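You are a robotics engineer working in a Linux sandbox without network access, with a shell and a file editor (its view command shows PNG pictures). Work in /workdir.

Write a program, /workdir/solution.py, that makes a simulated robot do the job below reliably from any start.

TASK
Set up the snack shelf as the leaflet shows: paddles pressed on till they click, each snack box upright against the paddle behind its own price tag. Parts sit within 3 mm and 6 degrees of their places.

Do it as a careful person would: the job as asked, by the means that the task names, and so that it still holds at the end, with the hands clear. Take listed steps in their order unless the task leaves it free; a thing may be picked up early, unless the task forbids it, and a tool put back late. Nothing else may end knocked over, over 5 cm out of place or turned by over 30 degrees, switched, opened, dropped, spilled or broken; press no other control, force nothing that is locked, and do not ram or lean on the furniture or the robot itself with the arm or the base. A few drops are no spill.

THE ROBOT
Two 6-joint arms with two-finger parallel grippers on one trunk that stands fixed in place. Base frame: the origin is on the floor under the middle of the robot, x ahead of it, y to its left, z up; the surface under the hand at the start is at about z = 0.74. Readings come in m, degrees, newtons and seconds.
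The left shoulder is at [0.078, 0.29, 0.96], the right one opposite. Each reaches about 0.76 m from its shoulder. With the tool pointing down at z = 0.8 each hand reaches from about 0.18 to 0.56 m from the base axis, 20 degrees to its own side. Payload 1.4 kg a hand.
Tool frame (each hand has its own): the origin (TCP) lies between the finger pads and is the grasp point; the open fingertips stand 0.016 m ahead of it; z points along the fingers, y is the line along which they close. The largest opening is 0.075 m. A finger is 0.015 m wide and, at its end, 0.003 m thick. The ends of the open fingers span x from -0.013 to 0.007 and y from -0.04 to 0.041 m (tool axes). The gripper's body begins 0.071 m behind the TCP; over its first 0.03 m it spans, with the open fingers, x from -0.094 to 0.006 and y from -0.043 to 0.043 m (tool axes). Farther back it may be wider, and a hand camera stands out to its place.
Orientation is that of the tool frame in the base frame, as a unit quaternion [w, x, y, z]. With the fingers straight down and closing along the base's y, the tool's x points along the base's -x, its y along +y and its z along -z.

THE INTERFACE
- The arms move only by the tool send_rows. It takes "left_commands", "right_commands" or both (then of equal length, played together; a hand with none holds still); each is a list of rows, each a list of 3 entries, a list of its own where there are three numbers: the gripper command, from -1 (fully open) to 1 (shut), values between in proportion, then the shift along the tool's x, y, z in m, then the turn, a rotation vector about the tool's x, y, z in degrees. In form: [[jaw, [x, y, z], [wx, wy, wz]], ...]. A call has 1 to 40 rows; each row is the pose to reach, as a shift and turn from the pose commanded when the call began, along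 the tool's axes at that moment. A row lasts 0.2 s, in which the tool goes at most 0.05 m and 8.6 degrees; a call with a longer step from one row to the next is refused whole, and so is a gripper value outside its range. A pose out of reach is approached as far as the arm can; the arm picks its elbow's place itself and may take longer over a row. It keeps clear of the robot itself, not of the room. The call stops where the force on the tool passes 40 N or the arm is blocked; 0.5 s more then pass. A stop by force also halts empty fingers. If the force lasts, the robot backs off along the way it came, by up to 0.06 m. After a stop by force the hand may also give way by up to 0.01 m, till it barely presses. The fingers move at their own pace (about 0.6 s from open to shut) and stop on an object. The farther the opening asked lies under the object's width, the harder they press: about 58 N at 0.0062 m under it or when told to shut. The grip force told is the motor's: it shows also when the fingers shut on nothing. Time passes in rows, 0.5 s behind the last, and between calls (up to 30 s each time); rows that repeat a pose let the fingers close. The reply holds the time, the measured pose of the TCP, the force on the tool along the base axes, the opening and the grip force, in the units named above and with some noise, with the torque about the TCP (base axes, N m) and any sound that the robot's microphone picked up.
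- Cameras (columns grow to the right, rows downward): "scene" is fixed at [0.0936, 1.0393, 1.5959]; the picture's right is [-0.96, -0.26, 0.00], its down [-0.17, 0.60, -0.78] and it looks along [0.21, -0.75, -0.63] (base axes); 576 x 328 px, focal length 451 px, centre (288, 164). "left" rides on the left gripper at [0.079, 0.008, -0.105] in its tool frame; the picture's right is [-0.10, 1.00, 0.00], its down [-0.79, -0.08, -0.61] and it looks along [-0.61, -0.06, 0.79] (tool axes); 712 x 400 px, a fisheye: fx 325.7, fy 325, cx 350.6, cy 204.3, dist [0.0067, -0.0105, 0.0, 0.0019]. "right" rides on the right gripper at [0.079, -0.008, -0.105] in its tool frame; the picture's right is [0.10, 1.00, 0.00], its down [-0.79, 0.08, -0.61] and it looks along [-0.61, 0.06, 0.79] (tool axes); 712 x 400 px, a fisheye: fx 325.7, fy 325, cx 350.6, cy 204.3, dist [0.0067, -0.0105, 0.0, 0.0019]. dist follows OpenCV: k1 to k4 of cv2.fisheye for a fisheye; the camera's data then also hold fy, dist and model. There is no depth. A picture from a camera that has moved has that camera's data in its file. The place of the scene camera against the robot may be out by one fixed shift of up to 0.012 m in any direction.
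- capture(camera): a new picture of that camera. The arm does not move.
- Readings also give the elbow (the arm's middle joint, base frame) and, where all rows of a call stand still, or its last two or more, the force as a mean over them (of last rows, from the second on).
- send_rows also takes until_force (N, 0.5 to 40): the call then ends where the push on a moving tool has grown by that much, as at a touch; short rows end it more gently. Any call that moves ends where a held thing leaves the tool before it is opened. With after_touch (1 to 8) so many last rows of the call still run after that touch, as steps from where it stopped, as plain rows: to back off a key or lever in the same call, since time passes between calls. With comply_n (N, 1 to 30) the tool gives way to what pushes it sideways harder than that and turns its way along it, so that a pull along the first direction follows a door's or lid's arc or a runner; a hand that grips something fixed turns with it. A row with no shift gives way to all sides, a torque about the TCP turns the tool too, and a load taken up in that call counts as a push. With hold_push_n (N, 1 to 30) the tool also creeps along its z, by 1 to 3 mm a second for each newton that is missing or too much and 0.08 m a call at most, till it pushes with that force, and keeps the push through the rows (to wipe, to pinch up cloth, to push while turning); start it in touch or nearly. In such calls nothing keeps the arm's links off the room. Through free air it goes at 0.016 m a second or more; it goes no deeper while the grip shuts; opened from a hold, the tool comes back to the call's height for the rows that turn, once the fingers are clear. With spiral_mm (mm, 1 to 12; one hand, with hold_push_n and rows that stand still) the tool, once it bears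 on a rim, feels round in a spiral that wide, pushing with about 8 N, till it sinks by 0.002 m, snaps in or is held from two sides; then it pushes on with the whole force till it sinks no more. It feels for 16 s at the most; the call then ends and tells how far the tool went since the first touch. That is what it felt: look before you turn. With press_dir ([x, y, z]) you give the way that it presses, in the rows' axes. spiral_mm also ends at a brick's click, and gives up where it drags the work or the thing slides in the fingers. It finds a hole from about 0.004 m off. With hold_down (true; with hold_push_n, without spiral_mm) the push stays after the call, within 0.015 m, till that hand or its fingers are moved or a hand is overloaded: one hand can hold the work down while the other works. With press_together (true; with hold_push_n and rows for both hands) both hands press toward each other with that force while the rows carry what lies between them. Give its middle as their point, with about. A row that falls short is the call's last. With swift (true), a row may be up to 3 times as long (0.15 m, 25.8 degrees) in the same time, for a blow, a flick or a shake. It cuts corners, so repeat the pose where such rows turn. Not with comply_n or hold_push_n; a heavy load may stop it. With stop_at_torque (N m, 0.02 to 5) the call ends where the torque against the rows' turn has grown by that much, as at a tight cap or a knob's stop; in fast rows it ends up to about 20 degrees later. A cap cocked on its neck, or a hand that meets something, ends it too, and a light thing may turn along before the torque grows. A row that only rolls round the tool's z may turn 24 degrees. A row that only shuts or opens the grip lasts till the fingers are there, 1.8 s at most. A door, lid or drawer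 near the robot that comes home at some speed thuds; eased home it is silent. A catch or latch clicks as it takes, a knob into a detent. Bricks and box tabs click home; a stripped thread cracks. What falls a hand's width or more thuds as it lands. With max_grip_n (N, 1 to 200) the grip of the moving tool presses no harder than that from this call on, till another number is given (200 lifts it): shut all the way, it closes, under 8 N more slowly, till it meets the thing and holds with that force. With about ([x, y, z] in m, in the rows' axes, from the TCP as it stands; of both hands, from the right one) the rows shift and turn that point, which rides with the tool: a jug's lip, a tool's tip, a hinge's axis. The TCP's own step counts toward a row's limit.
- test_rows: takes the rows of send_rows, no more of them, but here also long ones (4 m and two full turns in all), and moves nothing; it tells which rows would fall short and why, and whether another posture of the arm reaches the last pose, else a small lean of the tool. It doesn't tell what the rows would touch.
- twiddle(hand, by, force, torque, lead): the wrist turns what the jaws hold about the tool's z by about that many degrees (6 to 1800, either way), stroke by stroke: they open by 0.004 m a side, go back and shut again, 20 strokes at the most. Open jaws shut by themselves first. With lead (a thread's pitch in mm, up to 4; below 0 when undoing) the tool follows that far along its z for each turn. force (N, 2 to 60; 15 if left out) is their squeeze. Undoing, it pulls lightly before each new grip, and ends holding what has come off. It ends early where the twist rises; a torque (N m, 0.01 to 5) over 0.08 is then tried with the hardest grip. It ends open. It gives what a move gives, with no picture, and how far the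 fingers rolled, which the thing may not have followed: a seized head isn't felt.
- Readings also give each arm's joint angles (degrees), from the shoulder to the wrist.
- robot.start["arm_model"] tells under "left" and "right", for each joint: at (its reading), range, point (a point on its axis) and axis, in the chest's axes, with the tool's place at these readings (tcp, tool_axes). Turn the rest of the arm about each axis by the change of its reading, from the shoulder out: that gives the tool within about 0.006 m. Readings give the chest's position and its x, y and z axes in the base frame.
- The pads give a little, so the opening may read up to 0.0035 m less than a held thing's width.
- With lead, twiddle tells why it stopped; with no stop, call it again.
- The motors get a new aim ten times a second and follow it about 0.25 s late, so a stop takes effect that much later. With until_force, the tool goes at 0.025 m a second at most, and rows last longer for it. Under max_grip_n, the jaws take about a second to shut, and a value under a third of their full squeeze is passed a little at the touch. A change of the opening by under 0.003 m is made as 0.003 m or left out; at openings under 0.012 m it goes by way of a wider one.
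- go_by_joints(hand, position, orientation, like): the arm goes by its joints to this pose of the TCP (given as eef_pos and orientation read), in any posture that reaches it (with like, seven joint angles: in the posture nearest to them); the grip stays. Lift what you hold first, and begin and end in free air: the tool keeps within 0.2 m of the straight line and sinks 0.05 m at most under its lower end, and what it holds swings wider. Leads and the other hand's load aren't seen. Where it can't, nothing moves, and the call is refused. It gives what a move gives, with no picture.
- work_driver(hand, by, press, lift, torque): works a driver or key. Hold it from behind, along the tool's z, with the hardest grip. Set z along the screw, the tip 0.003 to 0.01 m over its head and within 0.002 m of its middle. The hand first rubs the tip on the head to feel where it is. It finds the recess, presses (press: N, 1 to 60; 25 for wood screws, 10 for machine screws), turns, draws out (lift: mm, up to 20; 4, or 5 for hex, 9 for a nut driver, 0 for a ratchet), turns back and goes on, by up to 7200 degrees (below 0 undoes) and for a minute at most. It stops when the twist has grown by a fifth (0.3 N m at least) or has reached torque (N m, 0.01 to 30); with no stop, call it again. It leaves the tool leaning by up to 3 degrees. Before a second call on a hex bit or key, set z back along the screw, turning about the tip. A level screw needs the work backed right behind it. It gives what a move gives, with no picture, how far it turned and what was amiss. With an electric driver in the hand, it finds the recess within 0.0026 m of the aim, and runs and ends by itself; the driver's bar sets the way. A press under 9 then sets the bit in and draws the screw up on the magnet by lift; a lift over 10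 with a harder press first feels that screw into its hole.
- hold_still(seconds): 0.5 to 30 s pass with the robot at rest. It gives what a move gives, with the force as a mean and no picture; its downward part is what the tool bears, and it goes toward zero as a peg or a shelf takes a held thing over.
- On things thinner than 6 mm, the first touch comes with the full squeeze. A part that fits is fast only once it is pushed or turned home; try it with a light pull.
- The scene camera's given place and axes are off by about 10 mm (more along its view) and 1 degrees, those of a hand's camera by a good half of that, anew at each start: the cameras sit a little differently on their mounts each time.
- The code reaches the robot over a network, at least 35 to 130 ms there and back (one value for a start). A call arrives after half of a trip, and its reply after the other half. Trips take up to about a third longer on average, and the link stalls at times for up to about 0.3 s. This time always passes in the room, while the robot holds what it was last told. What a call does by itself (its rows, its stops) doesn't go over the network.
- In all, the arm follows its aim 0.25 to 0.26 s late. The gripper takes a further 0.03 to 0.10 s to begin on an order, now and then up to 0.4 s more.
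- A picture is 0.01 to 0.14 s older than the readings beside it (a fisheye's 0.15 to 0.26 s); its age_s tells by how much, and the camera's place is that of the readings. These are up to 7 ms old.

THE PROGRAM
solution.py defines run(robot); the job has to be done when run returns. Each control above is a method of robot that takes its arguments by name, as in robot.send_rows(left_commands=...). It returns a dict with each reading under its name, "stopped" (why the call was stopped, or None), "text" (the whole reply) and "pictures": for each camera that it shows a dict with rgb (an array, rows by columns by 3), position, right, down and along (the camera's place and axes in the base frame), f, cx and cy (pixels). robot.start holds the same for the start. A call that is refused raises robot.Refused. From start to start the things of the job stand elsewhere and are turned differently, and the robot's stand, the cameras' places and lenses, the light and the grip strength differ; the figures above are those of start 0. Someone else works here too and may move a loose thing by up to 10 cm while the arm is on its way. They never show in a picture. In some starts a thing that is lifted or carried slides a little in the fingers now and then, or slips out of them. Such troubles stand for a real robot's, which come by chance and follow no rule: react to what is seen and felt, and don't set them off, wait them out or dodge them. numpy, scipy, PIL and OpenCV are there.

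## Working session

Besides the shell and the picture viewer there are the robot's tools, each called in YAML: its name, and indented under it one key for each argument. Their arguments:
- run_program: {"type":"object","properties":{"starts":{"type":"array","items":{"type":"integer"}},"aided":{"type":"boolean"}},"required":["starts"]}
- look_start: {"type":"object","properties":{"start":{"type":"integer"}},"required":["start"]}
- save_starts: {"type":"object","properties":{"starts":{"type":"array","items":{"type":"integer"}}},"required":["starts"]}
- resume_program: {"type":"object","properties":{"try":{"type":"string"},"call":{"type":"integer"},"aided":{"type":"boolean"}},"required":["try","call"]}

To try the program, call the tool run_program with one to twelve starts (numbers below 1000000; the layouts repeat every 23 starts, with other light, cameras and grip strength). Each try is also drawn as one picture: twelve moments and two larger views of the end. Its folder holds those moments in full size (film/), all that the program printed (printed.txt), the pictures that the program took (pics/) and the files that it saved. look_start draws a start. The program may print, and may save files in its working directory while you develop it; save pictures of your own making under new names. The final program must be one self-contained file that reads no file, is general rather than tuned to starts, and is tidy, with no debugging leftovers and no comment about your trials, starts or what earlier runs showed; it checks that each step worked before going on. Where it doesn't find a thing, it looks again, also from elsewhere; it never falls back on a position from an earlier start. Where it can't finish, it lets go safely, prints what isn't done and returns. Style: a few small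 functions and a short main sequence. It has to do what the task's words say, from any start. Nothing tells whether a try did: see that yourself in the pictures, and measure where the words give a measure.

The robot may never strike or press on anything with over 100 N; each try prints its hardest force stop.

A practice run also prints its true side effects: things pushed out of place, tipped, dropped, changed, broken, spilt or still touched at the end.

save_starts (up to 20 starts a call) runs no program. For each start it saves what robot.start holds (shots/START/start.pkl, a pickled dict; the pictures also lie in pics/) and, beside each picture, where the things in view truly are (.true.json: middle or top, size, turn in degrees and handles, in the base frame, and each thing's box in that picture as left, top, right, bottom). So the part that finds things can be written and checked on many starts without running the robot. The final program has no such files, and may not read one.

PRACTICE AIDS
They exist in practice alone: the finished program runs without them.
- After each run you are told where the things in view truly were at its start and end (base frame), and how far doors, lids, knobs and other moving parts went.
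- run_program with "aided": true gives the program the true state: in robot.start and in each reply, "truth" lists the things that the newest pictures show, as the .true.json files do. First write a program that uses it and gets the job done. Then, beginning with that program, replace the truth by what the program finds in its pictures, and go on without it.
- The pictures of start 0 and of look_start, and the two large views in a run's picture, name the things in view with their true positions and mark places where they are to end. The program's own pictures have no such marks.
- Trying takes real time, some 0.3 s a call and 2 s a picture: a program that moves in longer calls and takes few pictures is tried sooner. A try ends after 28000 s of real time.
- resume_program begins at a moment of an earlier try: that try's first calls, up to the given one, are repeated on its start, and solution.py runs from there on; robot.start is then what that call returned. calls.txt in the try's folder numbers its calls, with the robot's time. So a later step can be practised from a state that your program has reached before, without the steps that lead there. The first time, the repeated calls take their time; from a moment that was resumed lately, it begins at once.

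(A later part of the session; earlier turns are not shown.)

```bash
cd /workdir; wc -l src/*; ls runs | tail -20
```

```text
      0 src/__pycache__
    131 src/a_geo.py
    174 src/b_shape.py
    183 src/c_see.py
    206 src/d_world.py
    105 src/e_find.py
    203 src/f_arm.py
    112 src/g_plan.py
    291 src/h_job.py
   1405 total
016_start1
017_start1
018_start1
019_start1
020_start1
021_start0
021_start1
022_start1
023_start1
024_start1
025_start1
026_start0
027_start1
028_start13
028_start2
028_start5
029_start1
029_start11
029_start3
029_start7wc: src/__pycache__: Is a directory
```

```bash
cd /workdir; cat src/a_geo.py src/b_shape.py
```

```text
"""Sets up the snack shelf: tracks, paddles, dividers, price tags and boxes, in the leaflet's order.

Lengths are in mm and angles in degrees. The world frame is the base frame raised to the table top.
A thing's own frame has its origin under its middle, x along its width and y toward its back.
"""
import contextlib
import copy
import itertools

import cv2
import numpy as np
from scipy.spatial.transform import Rotation

inv, norm = np.linalg.inv, np.linalg.norm
TABLE = 740
SIDE = {'left': 1, 'right': -1}


# ---------------------------------------------------------------- poses

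def move(x=0, y=0, z=0):
    x, y, z = np.broadcast_arrays(x, y, z)
    M = np.tile(np.eye(4), x.shape + (1, 1))
    M[..., :3, 3] = np.stack([x, y, z], -1)
    return M


def turn(axis, angle):
    a = np.radians(angle)
    i, j = (axis + 1) % 3, (axis + 2) % 3
    M = np.tile(np.eye(4), np.shape(a) + (1, 1))
    M[..., i, i] = M[..., j, j] = np.cos(a)
    M[..., j, i], M[..., i, j] = np.sin(a), -np.sin(a)
    return M


def pose_of(step):
    """The pose that a step (shift, rotation vector) stands for."""
    step = np.asarray(step, float)
    M = move(*np.moveaxis(step[..., :3], -1, 0))
    M[..., :3, :3] = Rotation.from_rotvec(np.radians(step[..., 3:])).as_matrix()
    return M


def step_of(M):
    return np.concatenate([M[..., :3, 3], np.degrees(Rotation.from_matrix(M[..., :3, :3]).as_rotvec())], -1)


def carry(M, points):
    return points @ np.swapaxes(M[..., :3, :3], -1, -2) + M[..., None, :3, 3]


def flat(x, y, yaw):
    return move(x, y) @ turn(2, yaw)


def yaw_of(M):
    return np.degrees(np.arctan2(M[..., 1, 0], M[..., 0, 0]))


def unit(v):
    return v / (norm(v, axis=-1, keepdims=True) + 1e-12)


def ramp(value, low, high):
    return np.clip((value - low) / (high - low), 0, 1)


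def grid(*axes):
    return np.array(list(itertools.product(*axes)), float)


# ---------------------------------------------------------------- kinematics

LOW, HIGH = np.array([-143, -83, 7, -83, 7, -113]), np.array([168, 113, 170, 83, 173, 113])
DOWN = turn(1, 180)


def links(side, q):
    """The frames of shoulder, elbow, wrist and tool at joint angles q."""
    q = np.moveaxis(q, -1, 0)
    shoulder = move(60, 300 * side, 220) @ turn(2, -side * q[0]) @ move(20) @ turn(1, q[1])
    elbow = shoulder @ move(z=264) @ turn(1, q[2] - 90)
    wrist = elbow @ move(245, 0, 60) @ turn(1, q[3] - 90)
    tool = wrist @ move(z=-74) @ turn(0, side * (q[4] - 90)) @ turn(2, side * q[5]) @ move(-44, 0, -166.3) @ DOWN
    return shoulder, elbow, wrist, tool


def forward(side, q):
    return links(side, q)[3]


def backward(side, M):
    """Joint angles for the tool pose M; out of reach the arm comes out stretched."""
    x, z = M[..., :3, 0], M[..., :3, 2]
    centre = M[..., :3, 3] - 166.3 * z - 44 * x - [60, 300 * side, 220]
    out = unit(centre * [1, 1, 0])
    across = np.cross([0, 0, 1], out)
    dip = np.arctan2((z * out).sum(-1), z[..., 2]) % (2 * np.pi)
    axis = out * np.cos(dip)[..., None] - np.sin(dip)[..., None] * [0, 0, 1]
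    swing = np.arcsin(np.clip((z * across).sum(-1), -1, 1))
    roll = np.arctan2((x * np.cross(z, axis)).sum(-1), (x * axis).sum(-1))
    r, h = (centre * out).sum(-1) - 20 - 74 * np.sin(dip), centre[..., 2] - 74 * np.cos(dip)
    upper, fore = 264, np.hypot(245, 60)
    bend = np.arccos(np.clip((r * r + h * h - upper ** 2 - fore ** 2) / (2 * upper * fore), -1, 1))
    shoulder = np.arctan2(r, h) - np.arctan2(fore * np.sin(bend), upper + fore * np.cos(bend))
    elbow = bend + np.arctan2(60, 245)
    heading = np.arctan2(out[..., 1], out[..., 0])
    return np.degrees(np.stack([-side * heading, shoulder, elbow, dip - shoulder - elbow,
                                np.pi / 2 + side * swing, -side * roll], -1))


def room(q):
    """Degrees left to the nearest joint limit or to the stretched arm."""
    return np.minimum(np.minimum(q - LOW, HIGH - q).min(-1), q[..., 2] - 28)


def tool_at(point, yaw=0, pitch=0):
    """The tool at point, leaning by pitch from straight down toward the heading yaw."""
    return move(*point) @ turn(2, yaw) @ turn(1, -pitch) @ DOWN


def hand_balls(side, opening):
    """Balls (centre, radius) that stand for the fingers, the gripper, the wrist and the camera, in the tool frame."""
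    edges = np.array([[(7, 0, 16, 0), (7, 0, -57, 0)], [(7, 3, 16, 0), (7, 23, -57, 0)], [(-3, 0, 16, 0), (-47, 0, -33, 0)],
                      [(-3, 3, 16, 0), (-47, 12, -33, 0)], [(2, 0, 16, 0), (-30, 0, -57, 0)], [(-47, 5, -33, 0), (-88, 8, -57, 0)]])
    along = np.array([0, .08, .16, .25, .35, .47, .62, .8, 1])[:, None, None]
    finger = (edges[:, 0] + along * (edges[:, 1] - edges[:, 0])).reshape(-1, 4) + [0, opening / 2, 0, 0]
    body = grid((-82, -63, -44, -25, -6), (-31, -10, 10, 31), [-70], [13])
    others = [(-44, 0, -105, 36), (-44, 0, -166, 55), (85, 8 * side, -114, 18), (55, 4 * side, -110, 10), (25, 0, -105, 12)]
    return np.vstack([finger, finger * [1, -1, 1, 1], body, others])


# ---------------------------------------------------------------- what the things look like

NONE, BARE, DARK, LIGHT, BLACK, GREY, WHITE, WOOD, ORANGE, YELLOW, RED, GREEN = range(12)


def rect(a0, a1, b0, b1):
    return [(a0, b0), (a1, b0), (a1, b1), (a0, b1)]


def arc(a, b, radius, angles):
    return [(a + radius * np.cos(t), b + radius * np.sin(t)) for t in np.radians(angles)]


def prism(outline, low, high, colour, axis=2, crease=0., rounding=.5):
    """Edges as (start, end, one face's normal, the other's, (colour, weight as a crease, rounding))."""
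    corners = np.array(outline, float)
    sides = np.roll(corners, -1, 0) - corners
    normals = np.insert(unit(sides[:, ::-1] * [1, -1]), axis, 0, 1)
    up, look, edges = np.eye(3)[axis], (colour, crease, rounding), []
    for i, (a, b) in enumerate(zip(np.insert(corners, axis, 0, 1), np.insert(corners + sides, axis, 0, 1))):
        edges += [(a + up * low, b + up * low, normals[i], -up, look),
                  (a + up * high, b + up * high, normals[i], up, look),
                  (a + up * low, a + up * high, normals[i], normals[i - 1], look)]
    return edges


def block(box, colour, **more):
    return prism(rect(*box[:4]), *box[4:], colour, **more)


def mark(outline, level, colour, axis=2, side=1):
    """The outline of a hole or a print on a face."""
    return [(a, b, out, np.eye(3)[axis] * side, (colour, -1, 0))
            for a, b, out, _, _ in prism(outline, level, level, colour, axis)[::3]]


class Shape:
    """Solid boxes, and points along the edges that a camera can see."""

    def __init__(self, boxes, edges, spacing=2.5, like=None):
        self.boxes = np.array(boxes, float).reshape(-1, 3, 2)
        self.corners = np.array([grid(*box) for box in self.boxes])
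        edges = np.array(edges, float)
        counts = np.maximum(1, norm(edges[:, 1] - edges[:, 0], axis=1) // spacing).astype(int)
        self.counts = counts = like.counts if like else counts
        start, end, first, second, look = np.repeat(edges, counts, 0).transpose(1, 0, 2)
        points = start + (end - start) * np.concatenate([(np.arange(n) + .5) / n for n in counts])[:, None]
        a, b, c = [depth_in(points + .2 * way, self.boxes).max(1) > 0
                   for way in (first - second, second - first, first + second)]
        self.real = real = like.real if like else (look[:, 1] < 0) | ~((a | b) & ~c | a & b)
        self.points, self.along = points[real], unit(end - start)[real]
        self.first, self.second = first[real], second[real]
        self.colour, self.crease, self.rounding = look[real, 0].astype(int), look[real, 1], look[real, 2]

    def outline(self, eye, pick=slice(None)):
        """Edge points as seen from eye: where they are, the way out of the thing, weight and colour."""
        points, first, second, crease = self.points[pick], self.first[pick], self.second[pick], self.crease[pick]
        sight = unit(eye[..., None, :] - points)
        one, two, painted = (sight * first).sum(-1), (sight * second).sum(-1), crease < 0
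        corner = np.where(painted[:, None], first, first + second)
        out = unit(np.cross(self.along[pick], sight))
        out *= np.sign((out * corner).sum(-1, keepdims=True))
        rim = (one * two < 0) & ~painted
        weight = np.where(painted, two > .25, np.where(rim, 1, (one > 0) * crease))
        points = points + self.rounding[pick, None] * np.where(rim[..., None], out - corner, -.3 * corner)
        return points, out, weight, self.colour[pick] * (rim | painted)


def depth_in(points, boxes):
    """How deep each point lies in each box; negative outside."""
    return np.minimum(points[..., None, :] - boxes[..., 0], boxes[..., 1] - points[..., None, :]).min(-1)


LANES, GUIDES = (-90, 0, 90), (-45, 45)
DIM = dict(
    shelf=dict(W=136.85,Y0=-94,Y1=93.8,H=70,sw=25.64,s0=-89.53,s1=-84.53,zr=30,yr=-79.8,zs=39.9,zf=12.5,ws=133.8,wy=89.6,go=5.22,gy=82.7,gz=49,fy=-72.4,fz=33.4,lw=12.1,l0=11.9,l1=26.9,pr=4.2,pz=15,yf=-57,yb=35,zb=2.4),
    track=dict(w=21,y0=-80,y1=80,h=13.5,tw=10.3,t0=59.5,t1=69,H=30,r=.6,hr=4.9,hf=-62.2,hb=30.4,l0=10.75,l1=13.27,ly0=-78,ly1=50.6,rt=1),
    paddle=dict(w=27,y0=-13,y1=-8.7,H=75,sw=16.5,y2=13,sh=24,r=1,z0=0,ow=10.5,o0=-2.5,o1=6.5),
    divider=dict(t=1.5,l=84,H=62,R=14,r=.5),
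    leaflet=dict(w=212,d=162,H=281,z=2,y=0),
    tag=dict(w=25,d=2,H=34,r=.5), box=dict(w=33,d=18,H=95,r=.7), block=dict(w=34,d=48,H=14,r=1), rack=dict(w=35,d=60,H=20,r=1,h=4,i=42))
def G(d): return type('G',(),d)


def shelf_shape(d, **k):
    g=G(d); W=g.W
    boxes = [(-W,W,g.Y0,g.Y1,g.zb,g.zf),(-W,W,g.Y0,g.yr,g.zb,g.zr),(-W,W,g.wy,g.Y1,g.zb,g.H),(-W,-g.ws,g.yr,g.wy,g.zb,g.zs),(g.ws,W,g.yr,g.wy,g.zb,g.zs)]
    edges = [edge for box in boxes for edge in block(box, NONE)]
    for x in GUIDES:
        for box in (x-g.go,x+g.go,g.gy,g.wy,g.zf,g.gz),(x-g.go,x+g.go,g.yr,g.fy,g.zf,g.fz):
            boxes.append(box)
            edges += [edge for edge in block(box, DARK, rounding=0) if edge[0][0] == edge[1][0]]
    for x in LANES:
        edges += mark(rect(x-g.sw,x+g.sw,g.s0,g.s1), g.zr, DARK)
        edges += mark(rect(x-g.lw,x+g.lw,g.l0,g.l1), g.Y0, LIGHT, 1, -1)
        for y in g.yf, g.yb:
            edges += prism(arc(x, y, g.pr, range(0, 360, 45)), g.zf, g.pz, NONE, rounding=0)
    return Shape(boxes, edges, **k)


def track_shape(d, **k):
    g=G(d); body, tongue = (-g.w,g.w,g.y0,g.y1,0,g.h),(-g.tw,g.tw,g.t0,g.t1,g.h-1,g.H)
    edges = block(body, DARK, rounding=g.r) + block(tongue, ORANGE, rounding=g.rt)
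    for y in g.hf, g.hb:
        edges += mark(arc(0, y, g.hr, range(0, 360, 36)), g.h, DARK)
    edges += mark(rect(g.l0,g.l1,g.ly0,g.ly1), g.h, LIGHT) + mark(rect(-g.l1,-g.l0,g.ly0,g.ly1), g.h, LIGHT)
    return Shape([body, tongue], edges, **k)


def paddle_shape(d, **k):
    g=G(d); plate, socket = (-g.w,g.w,g.y0,g.y1,g.z0,g.H),(-g.sw,g.sw,g.y1-1,g.y2,0,g.sh)
    edges = block(plate, WHITE, rounding=g.r) + block(socket, WHITE, crease=.5, rounding=g.r)
    return Shape([plate, socket], edges, **k)


def divider_shape(d, **k):
    g=G(d); outline = [(-g.l,0),(g.l,0)] + arc(g.l-g.R,g.H-g.R,g.R,(0,30,60,90)) + arc(g.R-g.l,g.H-g.R,g.R,(90,120,150,180))
    return Shape([(-g.t,g.t,-g.l,g.l,0,g.H-8),(-g.t,g.t,-g.l+8,g.l-8,0,g.H)], prism(outline,-g.t,g.t,WHITE,0,rounding=g.r), **k)


def leaflet_shape(d, **k):
    g=G(d); lean = move(0, g.y, g.z) @ turn(0, np.degrees(np.arctan2(g.H, g.d)))
    edges = [(*carry(lean, np.array([a, b])), lean[:3, :3] @ out, lean[:3, :3] @ face, look)
             for a, b, out, face, look in mark(rect(-g.w, g.w, 0, np.hypot(g.d, g.H)), 0, WHITE)]
    return Shape([(-g.w, g.w, g.d * t, g.d + 10, 0, g.H * t) for t in np.linspace(.04, 1, 9)], edges, 6, **k)


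def rack_shape(d, **k):
    g=G(d); boxes = [(-g.w,g.w,-g.d,g.d,0,g.h),(-g.w,g.w,-g.d,-g.i,0,g.H),(-g.w,g.w,g.i,g.d,0,g.H)]
    return Shape(boxes, [edge for box in boxes for edge in block(box, WOOD, rounding=g.r)], **k)


def plain_shape(d, colour, crease, **k):
    g=G(d); box = (-g.w,g.w,-g.d,g.d,0,g.H)
    return Shape([box], block(box, colour, crease=crease, rounding=g.r), **k)


def grips(axis, width, points, spare, cost=0):
    """Ways to close on this width along an axis of a thing, from all sides: (tool pose, width, opening, cost)."""
    across = [turn(2, 90), np.eye(4), turn(0, 90)][axis]
    return [(move(*point) @ across @ turn(2, flip) @ turn(1, tilt) @ move(-2, 0, -8), width, min(75, width + spare), cost)
            for point in points for flip in (0, 180) for tilt in np.arange(0, 360, 7.5)]


class Kind:
    """A kind of thing: its shape, the ways it rests with the colour at some heights, and the ways to grip it."""

    def __init__(self, name, shape, rests, ways=(), force=0, turns=(0,)):
        self.name, self.shape, self.rests, self.force, self.turns = name, shape, rests, force, turn(2, turns)
        if ways:
            self.grips, self.widths, self.openings, self.costs = map(np.array, zip(*ways))


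UPRIGHT, FACE_DOWN = np.eye(4), move(0, 37.5, 13) @ turn(0, 90)
COLOURS = {'yellow': YELLOW, 'red': RED, 'green': GREEN}
SHELF = Kind('shelf', shelf_shape(DIM['shelf']), [(UPRIGHT, {8: GREY}), (UPRIGHT, {8: NONE})])
LEAFLET = Kind('leaflet', leaflet_shape(DIM['leaflet']), [(UPRIGHT, {8: WHITE})])
RACK = Kind('rack', rack_shape(DIM['rack']), [(UPRIGHT, {3: WOOD, 18: WOOD})], turns=(0, 180))
BLOCK = Kind('tag block', plain_shape(DIM['block'], WOOD, 0), [(UPRIGHT, {12: WOOD})], turns=(0, 180))
HOLDERS = RACK, BLOCK
TRACK = Kind('track', track_shape(DIM['track']), [(UPRIGHT, {10: BLACK, 24: ORANGE})],
             [way for y in (-60, -35, -12, 12, 35, 60) for way in grips(0, 42, [(0, y, 11)], 18, (y / 50) ** 2)]
             + grips(1, 9, [(0, 64, 25)], 14, 4), 200)
PADDLE = Kind('paddle', paddle_shape(DIM['paddle']), [(UPRIGHT, {12: WHITE, 40: WHITE, 66: WHITE}), (FACE_DOWN, {3: WHITE, 20: WHITE})],
              grips(0, 54, [(0, -11, 40), (0, -11, 58)], 18) + grips(0, 54, [(0, -11, 66)], 9, 1.5) + grips(1, 4, [(0, -11, 58)], 20)
              + grips(0, 33, [(0, 3, 12)], 16, .5) + grips(2, 24, [(0, 4, 12)], 20, 1), 200)
DIVIDER = Kind('divider', divider_shape(DIM['divider']), [(move(z=4), {38: WHITE, 58: WHITE})],
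               [way for y in (-60, -30, 0, 30, 60) for way in grips(0, 3, [(0, y, 46)], 20, (y / 45) ** 2)], 200, (0, 180))
TAGS = [Kind(name + ' tag', plain_shape(DIM['tag'], colour, 0), [(move(z=4), {22: colour, 33: colour})],
             grips(0, 50, [(0, 0, 29)], 18) + grips(1, 4, [(0, 0, 29)], 16, 3), 20, (0, 180)) for name, colour in COLOURS.items()]
BOXES = [Kind(name + ' box', plain_shape(DIM['box'], colour, .5), [(UPRIGHT, {60: colour, 90: colour})],
              grips(0, 66, [(0, 0, 74)], 9) + grips(1, 36, [(0, 0, 87)], 16, 1), 10, (0, 180)) for name, colour in COLOURS.items()]
```

```bash
cd /workdir; cat src/c_see.py src/d_world.py
```

```text
# ---------------------------------------------------------------- pictures

class Picture:
    """A hand camera's picture, with the arm's readings at that moment."""

    def __init__(self, arm, shot):
        self.arm, self.q, self.aim, self.gap = arm, arm.q, arm.aim, arm.gap
        self.focal, self.centre = np.array([shot['f'], shot['fy']]), np.array([shot['cx'], shot['cy']])
        self.dist, self.rgb = shot['dist'], shot['rgb']
        self.forget()

    def forget(self):
        rows, columns = np.indices(self.rgb.shape[:2])
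        self.frame = np.hypot(columns - self.centre[0], rows - self.centre[1]) < 337
        self.frame[:4] = self.frame[-4:] = False
        self.maps, self.free = {}, self.frame & self.beside_hand()

    def camera(self, change=None):
        return self.arm.pose(change, self) @ self.arm.mount(change)

    def project(self, points):
        radius = np.hypot(points[..., 0], points[..., 1]) + 1e-9
        angle = np.arctan2(radius, points[..., 2])
        bent = angle * np.polyval([*self.dist[::-1], 1], angle * angle)
        return points[..., :2] * (bent / radius)[..., None] * self.focal + self.centre

    def beside_hand(self):
        half, view = self.gap / 2, inv(self.arm.mount())
        parts = [[(7, 0, 16), (7, 3, 16), (-3, 0, 16), (7, 0, -20), (7, 10.5, -20), (-35, 0, -20)],
                 [(7, 0, -20), (7, 10.5, -20), (-35, 0, -20), (7, 0, -57), (7, 25, -57), (-80, 0, -57)],
                 grid((-90, 8), (-half, 25), (-55, -72))]
        return self.outside([carry(view, (np.array(part) + [0, half, 0]) * [1, side, 1]) for part in parts for side in (-1, 1)])

    def outside(self, hulls):
        """The pixels beside the convex bodies with these corners, given in the camera's frame."""
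        mask = np.ones(self.rgb.shape[:2], np.uint8)
        for corners in hulls:
            dense = np.linspace(corners[:, None], corners[None], 5).reshape(-1, 3)
            if (dense[:, 2] > 0).any():
                cv2.fillConvexPoly(mask, cv2.convexHull(self.project(dense[dense[:, 2] > 0]).astype(np.int32)), 0)
        return cv2.erode(mask, np.ones((7, 7))) > 0

    def cached(self, key, make):
        if key not in self.maps:
            self.maps[key] = make()
        return self.maps[key]

    def smooth(self):
        return self.cached('smooth', lambda: cv2.GaussianBlur(self.rgb.astype(np.float32), (0, 0), .6))

    def edges(self, blur):
        """Edge strength and direction (as a doubled angle), spread over blur pixels."""
        def sharp():
            image = np.log(cv2.GaussianBlur(self.rgb.astype(np.float32), (0, 0), 1) + 25)
            x, y = cv2.Sobel(image, -1, 1, 0, scale=1 / 8), cv2.Sobel(image, -1, 0, 1, scale=1 / 8)
            xx, yy, xy = (x * x).mean(2), (y * y).mean(2), (x * y).mean(2)
            size = np.maximum(np.sqrt(xx + yy) - .004, 0)
            return np.dstack([xx - yy, 2 * xy]) * (size / (size + .015) / (xx + yy + 1e-9) * self.free)[..., None]
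        return self.cached(('edges', blur), lambda: (cv2.GaussianBlur(self.cached('sharp', sharp), (0, 0), blur)
                                                     * max(1, blur / 1.5)).astype(np.float16))

    def colours(self):
        """For each pixel and each colour of the job, how well it fits, from 0 to 255."""
        def make():
            red, green, blue = np.moveaxis(np.log(cv2.GaussianBlur(self.smooth(), (0, 0), .7) + 12) - self.arm.table_colour, -1, 0)
            light, warm, leafy = (red + green + blue) / 3, red - blue, green - (red + blue) / 2
            hue, vivid = np.degrees(np.arctan2(leafy, warm)), np.hypot(warm, 3 * leafy)
            bare, pale = ramp(warm + .03 * light, .08, .02) * ramp(vivid, .3, .15), light + 2.2 * (warm - .12)
            glare = ramp(self.smooth()[..., 2], 246, 253)
            bare, plain = bare * (1 - glare), (1 - bare) * (1 - glare) * ramp(vivid, .48, .34)
            fits = [0 * light, bare, ramp(light, .3, -2.2), ramp(light, -2.2, .3), plain * ramp(light, -.4, -1.1),
                    plain * ramp(light, -1.4, -.8) * ramp(pale, .3, -.05), plain * ramp(pale, -.7, 0),
                    ramp(vivid, .22, .36) * ramp(vivid, .9, .7) * ramp(abs(hue - 5), 10, 4),
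                    ramp(vivid, .6, 1.5) * ramp(abs(hue - 4), 14, 7), ramp(vivid, .4, 1.1) * ramp(abs(hue - 16), 10, 5),
                    ramp(vivid, .2, .9) * ramp(abs(hue + 18), 18, 8), ramp(vivid, .3, .9) * ramp(abs(hue - 55), 42, 28)]
            return (np.dstack(fits) * 255).astype(np.uint8)
        return self.cached('colours', make)

    def at(self, pixels):
        height, width = self.free.shape
        pixels = np.rint(pixels).astype(int)
        return pixels[..., 1].clip(0, height - 1), pixels[..., 0].clip(0, width - 1)

    def lines(self, M, points, along, out):
        """Pixels of edge points, the outward normals there, and the pixels per mm of edge."""
        pixels, ahead, aside = [self.project(carry(M, p)) for p in (points, points + .1 * along, points + .1 * out)]
        normal = unit(ahead - pixels)[..., ::-1] * [-1, 1]
        return pixels, normal * np.sign(((aside - pixels) * normal).sum(-1, keepdims=True)), norm(ahead - pixels, axis=-1) * 10

    def response(self, pixels, normal, colour, blur):
        """How much the picture looks like the edges drawn at these pixels."""
        field, x, y = self.edges(blur)[self.at(pixels)], normal[..., 0], normal[..., 1]
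        inner, outer = [self.colours()[(*self.at(pixels + side * (blur + .5) * normal), colour)] / 255 for side in (-1, 1)]
        return field[..., 0] * (x * x - y * y) + field[..., 1] * 2 * x * y + np.clip(inner - outer, -.4, .6)

    def nearest_edges(self, pixels, normal, colour, spread):
        """Offset to the nearest fitting edge along each normal, and its strength."""
        offsets = np.arange(-int(5 * spread + 5), int(5 * spread + 5) + 1) / 2
        probes = pixels[:, None] + normal[:, None] * offsets[:, None]
        rows = [(probes + normal[:, None, ::-1] * [k, -k]).astype(np.float32) for k in (-1.5, 0, 1.5)]
        profile = sum(cv2.remap(self.smooth(), row, None, cv2.INTER_CUBIC) for row in rows) / 3
        slope = np.sqrt(((profile[:, 2:] - profile[:, :-2]) ** 2).mean(-1))
        tint = self.colours()[(*self.at(probes), colour[:, None])] / 255
        a, b, c, offsets = slope[:, :-2], slope[:, 1:-1], slope[:, 2:], offsets[2:-2]
        strength = np.maximum(b - 1.5, 0) * (b >= a) * (b > c) * (tint[:, :-4] - tint[:, 4:] > -.02)
        strength /= strength + 4
        best = np.arange(len(b)), (strength * np.exp(-.5 * (offsets / spread) ** 2)).argmax(1)
        a, b, c = a[best], b[best], c[best]
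        return offsets[best[1]] + .25 * (a - c) / np.minimum(a - 2 * b + c, -1e-6) * (strength[best] > 0), strength[best]


def hidden(points, eye, solids):
    """Which points lie behind one of the solids (pairs of pose and boxes), seen from eye."""
    views = inv(np.array([pose for pose, boxes in solids for _ in boxes]))
    boxes = np.concatenate([boxes for _, boxes in solids])[:, None]
    start = carry(views, points)
    rate = 1 / (carry(views, eye[None]) - start + 1e-9)
    a, b = (boxes[..., 0] + .3 - start) * rate, (boxes[..., 1] - .3 - start) * rate
    enter, leave = np.minimum(a, b).max(-1), np.maximum(a, b).min(-1)
    return ((enter < leave) & (leave > 0) & (enter < 1)).any(0)


class Fit:
    """Fits a shape's pose in the camera's frame to the edges of a picture, from a guess and its covariance."""

    def __init__(self, picture, shape, guess, doubt, others=(), seed=0):
        self.picture, self.shape, self.guess, self.doubt, self.others = picture, shape, guess, doubt, list(others)
        self.pose, self.support, self.amount, self.spread, self.surprise = guess, 0, 0, 0, 0
        if self.choose_points():
            self.spread = np.sqrt(np.median(((self.slopes() @ doubt) * self.slopes()).sum(1)))
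            if self.spread > 1:
                self.pose = guess @ pose_of(self.scatter(np.random.default_rng(seed)))
            if self.choose_points():
                self.polish()

    def choose_points(self):
        picture, shape, eye = self.picture, self.shape, inv(self.pose)[:3, 3]
        points, out, weight, colour = shape.outline(eye)
        pixels, _, scale = picture.lines(self.pose, points, shape.along, out)
        before_hand = (carry(picture.arm.mount() @ self.pose, points)[:, 0] > 10) & picture.frame[picture.at(pixels)]
        seen = np.flatnonzero((weight > 0) & (picture.free[picture.at(pixels)] | before_hand))
        if len(seen):
            seen = seen[~hidden(carry(self.pose, shape.points[seen]), np.zeros(3), [(self.pose, shape.boxes)] + self.others)]
        self.seen, self.edge, self.colour = seen, (points[seen], shape.along[seen], out[seen]), colour[seen]
        self.weight = (weight * np.minimum(1, scale / 1.6))[seen]
        return self.weight.sum() > 8

    def slopes(self):
        """How far each edge point moves along its normal, for each component of a step."""
        pixels, normal, _ = self.picture.lines(self.pose, *self.edge)
        moved = self.picture.project(carry(self.pose @ pose_of(np.eye(6) * .01), self.edge[0]))
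        return ((moved - pixels) * normal).sum(-1).T * 100

    def scatter(self, rng):
        """The best step among ever closer random trials."""
        mean, scatter = np.zeros(6), self.doubt * 2
        few = rng.permutation(len(self.seen))[:150]
        _, normal, _ = self.picture.lines(self.pose, *[part[few] for part in self.edge])
        for blur in np.repeat([b for b in (8, 4, 2, 1) if b < 1.1 * self.spread], 3):
            steps = rng.multivariate_normal(mean, scatter, 250)
            pixels = self.picture.project(carry(self.guess @ pose_of(steps), self.edge[0][few]))
            merit = self.picture.response(pixels, normal, self.colour[few], blur) @ self.weight[few]
            merit -= .3 * (steps @ inv(self.doubt) * steps).sum(1)
            best = steps[np.argsort(-merit)[:25]]
            mean, scatter = best.mean(0), np.cov(best.T) * 1.3 + scatter * .12
        return mean

    def polish(self):
        for spread in 2, 1.5, 1, 1:
            pixels, normal, _ = self.picture.lines(self.pose, *self.edge)
            offset, strength = self.picture.nearest_edges(pixels, normal, self.colour, spread)
            slopes, so_far, step = self.slopes(), step_of(inv(self.guess) @ self.pose), np.zeros(6)
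            for _ in range(4):
                weight = self.weight * strength / (1 + ((offset - slopes @ step) / (.7 * spread)) ** 2) ** 2
                self.sureness, pull = slopes.T @ (slopes * weight[:, None]), slopes.T @ (weight * offset)
                step = np.linalg.solve(self.sureness + inv(self.doubt), pull - inv(self.doubt) @ so_far)
            self.pose, self.pull = self.pose @ pose_of(step), pull - self.sureness @ step
        self.matched = (strength > .1) & (abs(offset - slopes @ step) < 1)
        self.amount = self.weight.sum()
        self.support = self.weight @ self.matched / self.amount
        self.surprise = np.sqrt((so_far + step) @ inv(self.doubt) @ (so_far + step))


# ---------------------------------------------------------------- where things are

# An arm's errors: joint offsets, their drift, sag under gravity, give under the motors' push, base shift, camera mount.
OFFSET, DRIFT, SAG, GIVE, BASE, MOUNT = np.split(np.arange(31), [6, 12, 16, 22, 25])
USUAL = np.r_[np.zeros(12), 0, -.2, 1.4, 1, -.4, -.1, -.1, -.1, -.1, -.1, np.zeros(9)]
WANDER = np.array([.12, .15, .15, .2, .2, .2])
SPREAD = np.r_[2, 2.5, 2.5, 3, 3, 3, WANDER, .1, .15, .5, .8, [.12] * 6, 4, 4, 2, 5, 5, 9, .7, .7, .7]
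ON_TABLE = np.array([1, 1, 0, 0, 0, 1])
MODEL_ERROR = np.diag([.15, .15, .15, .1, .1, .1]) ** 2


class World:
    """One Kalman filter over both arms' errors and the poses of all things."""

    def __init__(self):
        self.members, self.doubt = [], np.zeros((0, 0))

    @property
    def things(self):
        return [member for member in self.members if isinstance(member, Thing) and member.located()]

    def enrol(self, member, spread):
        member.slots = len(self.doubt) + np.arange(len(spread))
        self.members.append(member)
        self.doubt = np.pad(self.doubt, (0, len(spread)))
        self.unsettle(member.slots, np.diag(spread) ** 2)

    def unsettle(self, slots, doubt):
        self.doubt[slots] = self.doubt[:, slots] = 0
        self.doubt[np.ix_(slots, slots)] = doubt

    def state(self):
        return self.doubt.copy(), [(member, dict(vars(member))) for member in self.members]

    def restore(self, state):
        self.doubt = state[0].copy()
        for member, values in state[1]:
            vars(member).update(values)

    def fade(self, slots, kept, spread):
        self.doubt[slots] *= kept[:, None]
        self.doubt[:, slots] *= kept
        self.doubt[slots, slots] += (1 - kept ** 2) * spread ** 2

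    def view(self, picture, thing):
        """The thing in the camera's frame, and how that changes with the filter's state."""
        slots = np.unique(np.r_[picture.arm.slots, thing.chain()])
        change = np.vstack([np.zeros(len(self.doubt)), np.eye(len(self.doubt))[slots] * .01])
        poses = inv(picture.camera(change)) @ thing.pose(change)
        slopes = np.zeros((6, len(self.doubt)))
        slopes[:, slots] = step_of(inv(poses[0]) @ poses[1:]).T * 100
        return poses[0], slopes

    def solids(self, frame, but):
        return [(frame @ thing.pose(), thing.shape.boxes) for thing in self.things if thing is not but]

    def fit(self, picture, thing, tries=1):
        guess, slopes = self.view(picture, thing)
        doubt, others, fits = slopes @ self.doubt @ slopes.T + MODEL_ERROR, self.solids(inv(picture.camera()), thing), []
        while not fits or len(fits) < tries and fits[-1].spread > 2 and fits[-1].support < .85:
            fits.append(Fit(picture, thing.shape, guess, doubt, others, len(fits)))
        return max(fits, key=lambda fit: fit.support)

    def learn(self, picture, thing, fit):
        soften = inv(np.eye(6) + fit.sureness @ MODEL_ERROR)
        sureness, pull, done = soften @ fit.sureness, soften @ fit.pull, np.zeros(len(self.doubt))
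        for _ in range(2):
            now, slopes = self.view(picture, thing)
            gain = self.doubt @ slopes.T @ inv(np.eye(6) + sureness @ slopes @ self.doubt @ slopes.T)
            change = gain @ (pull - sureness @ (step_of(inv(fit.pose) @ now) - slopes @ done))
            for member in self.members:
                member.shift((change - done)[member.slots])
            done = change
        self.doubt -= gain @ sureness @ slopes @ self.doubt
        self.doubt = (self.doubt + self.doubt.T) / 2

    def measure(self, picture, thing, least=.55, tries=3):
        """Corrects the estimates by what the picture shows of the thing, if the fit is good."""
        fit = self.fit(picture, thing, tries)
        fit.good = fit.support > least and fit.surprise < 6
        if fit.good:
            self.learn(picture, thing, fit)
        return fit


class Thing:
    """A shape at a pose that is kept relative to its bearer: the table (None), another thing or an arm."""

    def __init__(self, world, kind, bearer=None):
        self.world, self.kind, self.shape, self.local, self.bearer = world, kind, kind.shape, np.eye(4), bearer
        self.known, self.latched = False, False
        world.enrol(self, np.zeros(6))

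    def located(self):
        return self.known and (not isinstance(self.bearer, Thing) or self.bearer.located())

    def pose(self, change=None):
        local = self.local if change is None else self.local @ pose_of(change[..., self.slots])
        return local if self.bearer is None else self.bearer.pose(change) @ local

    def chain(self):
        return self.slots if self.bearer is None else np.r_[self.slots, self.bearer.chain()]

    def shift(self, step):
        self.local = self.local @ pose_of(step)

    def put(self, bearer, local, spread):
        """Starts the estimate anew."""
        self.bearer, self.local = bearer, local
        self.world.unsettle(self.slots, 0)
        self.loosen(spread)

    def loosen(self, spread):
        """Adds doubt along the bearer's axes: about the TCP when in a hand, else about the thing's own origin."""
        axes = inv(self.local) @ (np.eye(4) if isinstance(self.bearer, Linkage) else move(*self.local[:3, 3]))
        slopes = step_of(axes @ pose_of(np.eye(6) * .01) @ inv(axes)).T * 100 * spread
        self.world.doubt[np.ix_(self.slots, self.slots)] += slopes @ slopes.T


class Linkage:
    """An arm's readings and what is known of their errors."""

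    def __init__(self, world, name, start):
        self.world, self.name, self.side, self.errors = world, name, SIDE[name], USUAL.copy()
        world.enrol(self, SPREAD)
        self.read(start)
        self.aim, self.table_colour = self.q, None
        shot = start['pictures'][name]
        camera = move(*np.array(shot['position']) * 1000 - [0, 0, TABLE])
        camera[:3, :3] = Rotation.from_matrix(np.c_[shot['right'], shot['down'], shot['along']]).as_matrix()
        self.bracket = inv(forward(self.side, self.q)) @ camera

    def read(self, reply):
        """Takes the joint angles, sharpened by the finer reading of the tool's pose."""
        tool = move(*np.array(reply[self.name + '_eef_pos']) * 1000 - [0, 0, TABLE])
        tool[:3, :3] = Rotation.from_quat(np.roll(reply[self.name + '_orientation'], -1)).as_matrix()
        q, trust = np.delete(reply[self.name + '_joint angles'], 2), np.repeat([.3, .6], 3)
        back = inv(forward(self.side, q))
        slopes = step_of(back @ forward(self.side, q + np.eye(6) * .01)) * 100 * trust
        self.q = q + np.linalg.solve(slopes @ slopes.T + np.eye(6), slopes @ (trust * step_of(back @ tool)))
        self.gap = reply[self.name + '_finger_gap'] * 1000

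    def misreading(self, q, errors):
        """What to add to joint readings to get the true angles."""
        upper, fore, dip = np.radians(np.moveaxis(np.cumsum(q[..., 1:4], -1), -1, 0))
        wrist = 1.6 * np.sin(dip)
        elbow = wrist + 5.2 * np.sin(fore - .24)
        loads = np.stack([elbow + 8.6 * np.sin(upper), elbow, wrist, .5 * np.cos(dip) * -np.cos(np.radians(q[..., 4]))], -1)
        return errors[..., OFFSET] + errors[..., DRIFT] + (errors[..., SAG] * loads) @ np.eye(6)[1:5]

    def pose(self, change=None, moment=None):
        """The tool's true pose, now or at the moment of a picture."""
        moment, errors = moment or self, self.errors + (0 if change is None else change[..., self.slots])
        q = moment.q + self.misreading(moment.q, errors) + errors[..., GIVE] * np.clip(moment.aim - moment.q, -2, 2)
        return move(*np.moveaxis(errors[..., BASE], -1, 0)) @ forward(self.side, q)

    def poses_at(self, q):
        return move(*self.errors[BASE]) @ forward(self.side, q + self.misreading(q, self.errors))

    def joints_for(self, tool):
        """The readings at which the tool truly has this pose."""
        true = backward(self.side, move(*-self.errors[BASE]) @ tool)
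        rough = true - self.misreading(true - self.errors[OFFSET], self.errors)
        return true - self.misreading(rough, self.errors)

    def mount(self, change=None):
        return self.bracket @ pose_of(self.errors[MOUNT] + (0 if change is None else change[..., self.slots[MOUNT]]))

    def chain(self):
        return self.slots

    def shift(self, step):
        self.errors = self.errors + step

    def drift(self, moved):
        kept = np.full(6, np.exp(-norm(moved) / 30))
        self.errors = self.errors.copy()
        self.errors[DRIFT] *= kept
        self.world.fade(self.slots[DRIFT], kept, WANDER)


def finger_shape(gap):
    outer = [(7, 3.8, 9.2), (6.9, 5.2, 1.2), (7, 7.6, -12.7), (7, 11, -20.8), (6.8, 16.6, -33.8), (6.7, 21.3, -44.8)]
    inner = [(-2.6, 0, 14.5), (-16.3, .3, 2.2), (-29.5, 1.1, -13.8), (-46.8, 2.3, -32.8)]
    edges = []
    for (line, out), side in itertools.product([(outer, 1), (inner, -1)], (-1, 1)):
        line = (np.array(line) + [0, gap / 2, 0]) * [1, side, 1]
        edges += [(a, b, (0, side * out, 0), (1, 0, 0), (DARK, -1, 0)) for a, b in zip(line, line[1:])]
    return Shape([(0, 0, 0, 0, 0, 0)], edges, spacing=1.2)


def calibrate_camera(world, pictures):
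    """Finds the table's colour, and the camera's place from the fingers, which stand out in the pictures' mean."""
    table, seen = grid(range(220, 560, 10), range(-400, 401, 10), [0]), []
    for picture in pictures:
        where = picture.at(picture.project(carry(inv(picture.camera()), table)))
        seen += list(picture.smooth()[where][picture.free[where]])
    seen = np.log(np.array(seen) + 12)
    pictures[0].arm.table_colour = seen[np.argsort(seen[:, 0] - seen[:, 2])[len(seen) // 20:len(seen) // 2]].mean(0)
    mean = copy.copy(pictures[-1])
    mean.rgb, mean.maps = np.mean([picture.rgb for picture in pictures], 0), {}
    mean.free = np.ones_like(mean.free)
    fingers = Thing(world, Kind('fingers', finger_shape(mean.gap), []), mean.arm)
    world.measure(mean, fingers, .45)
```

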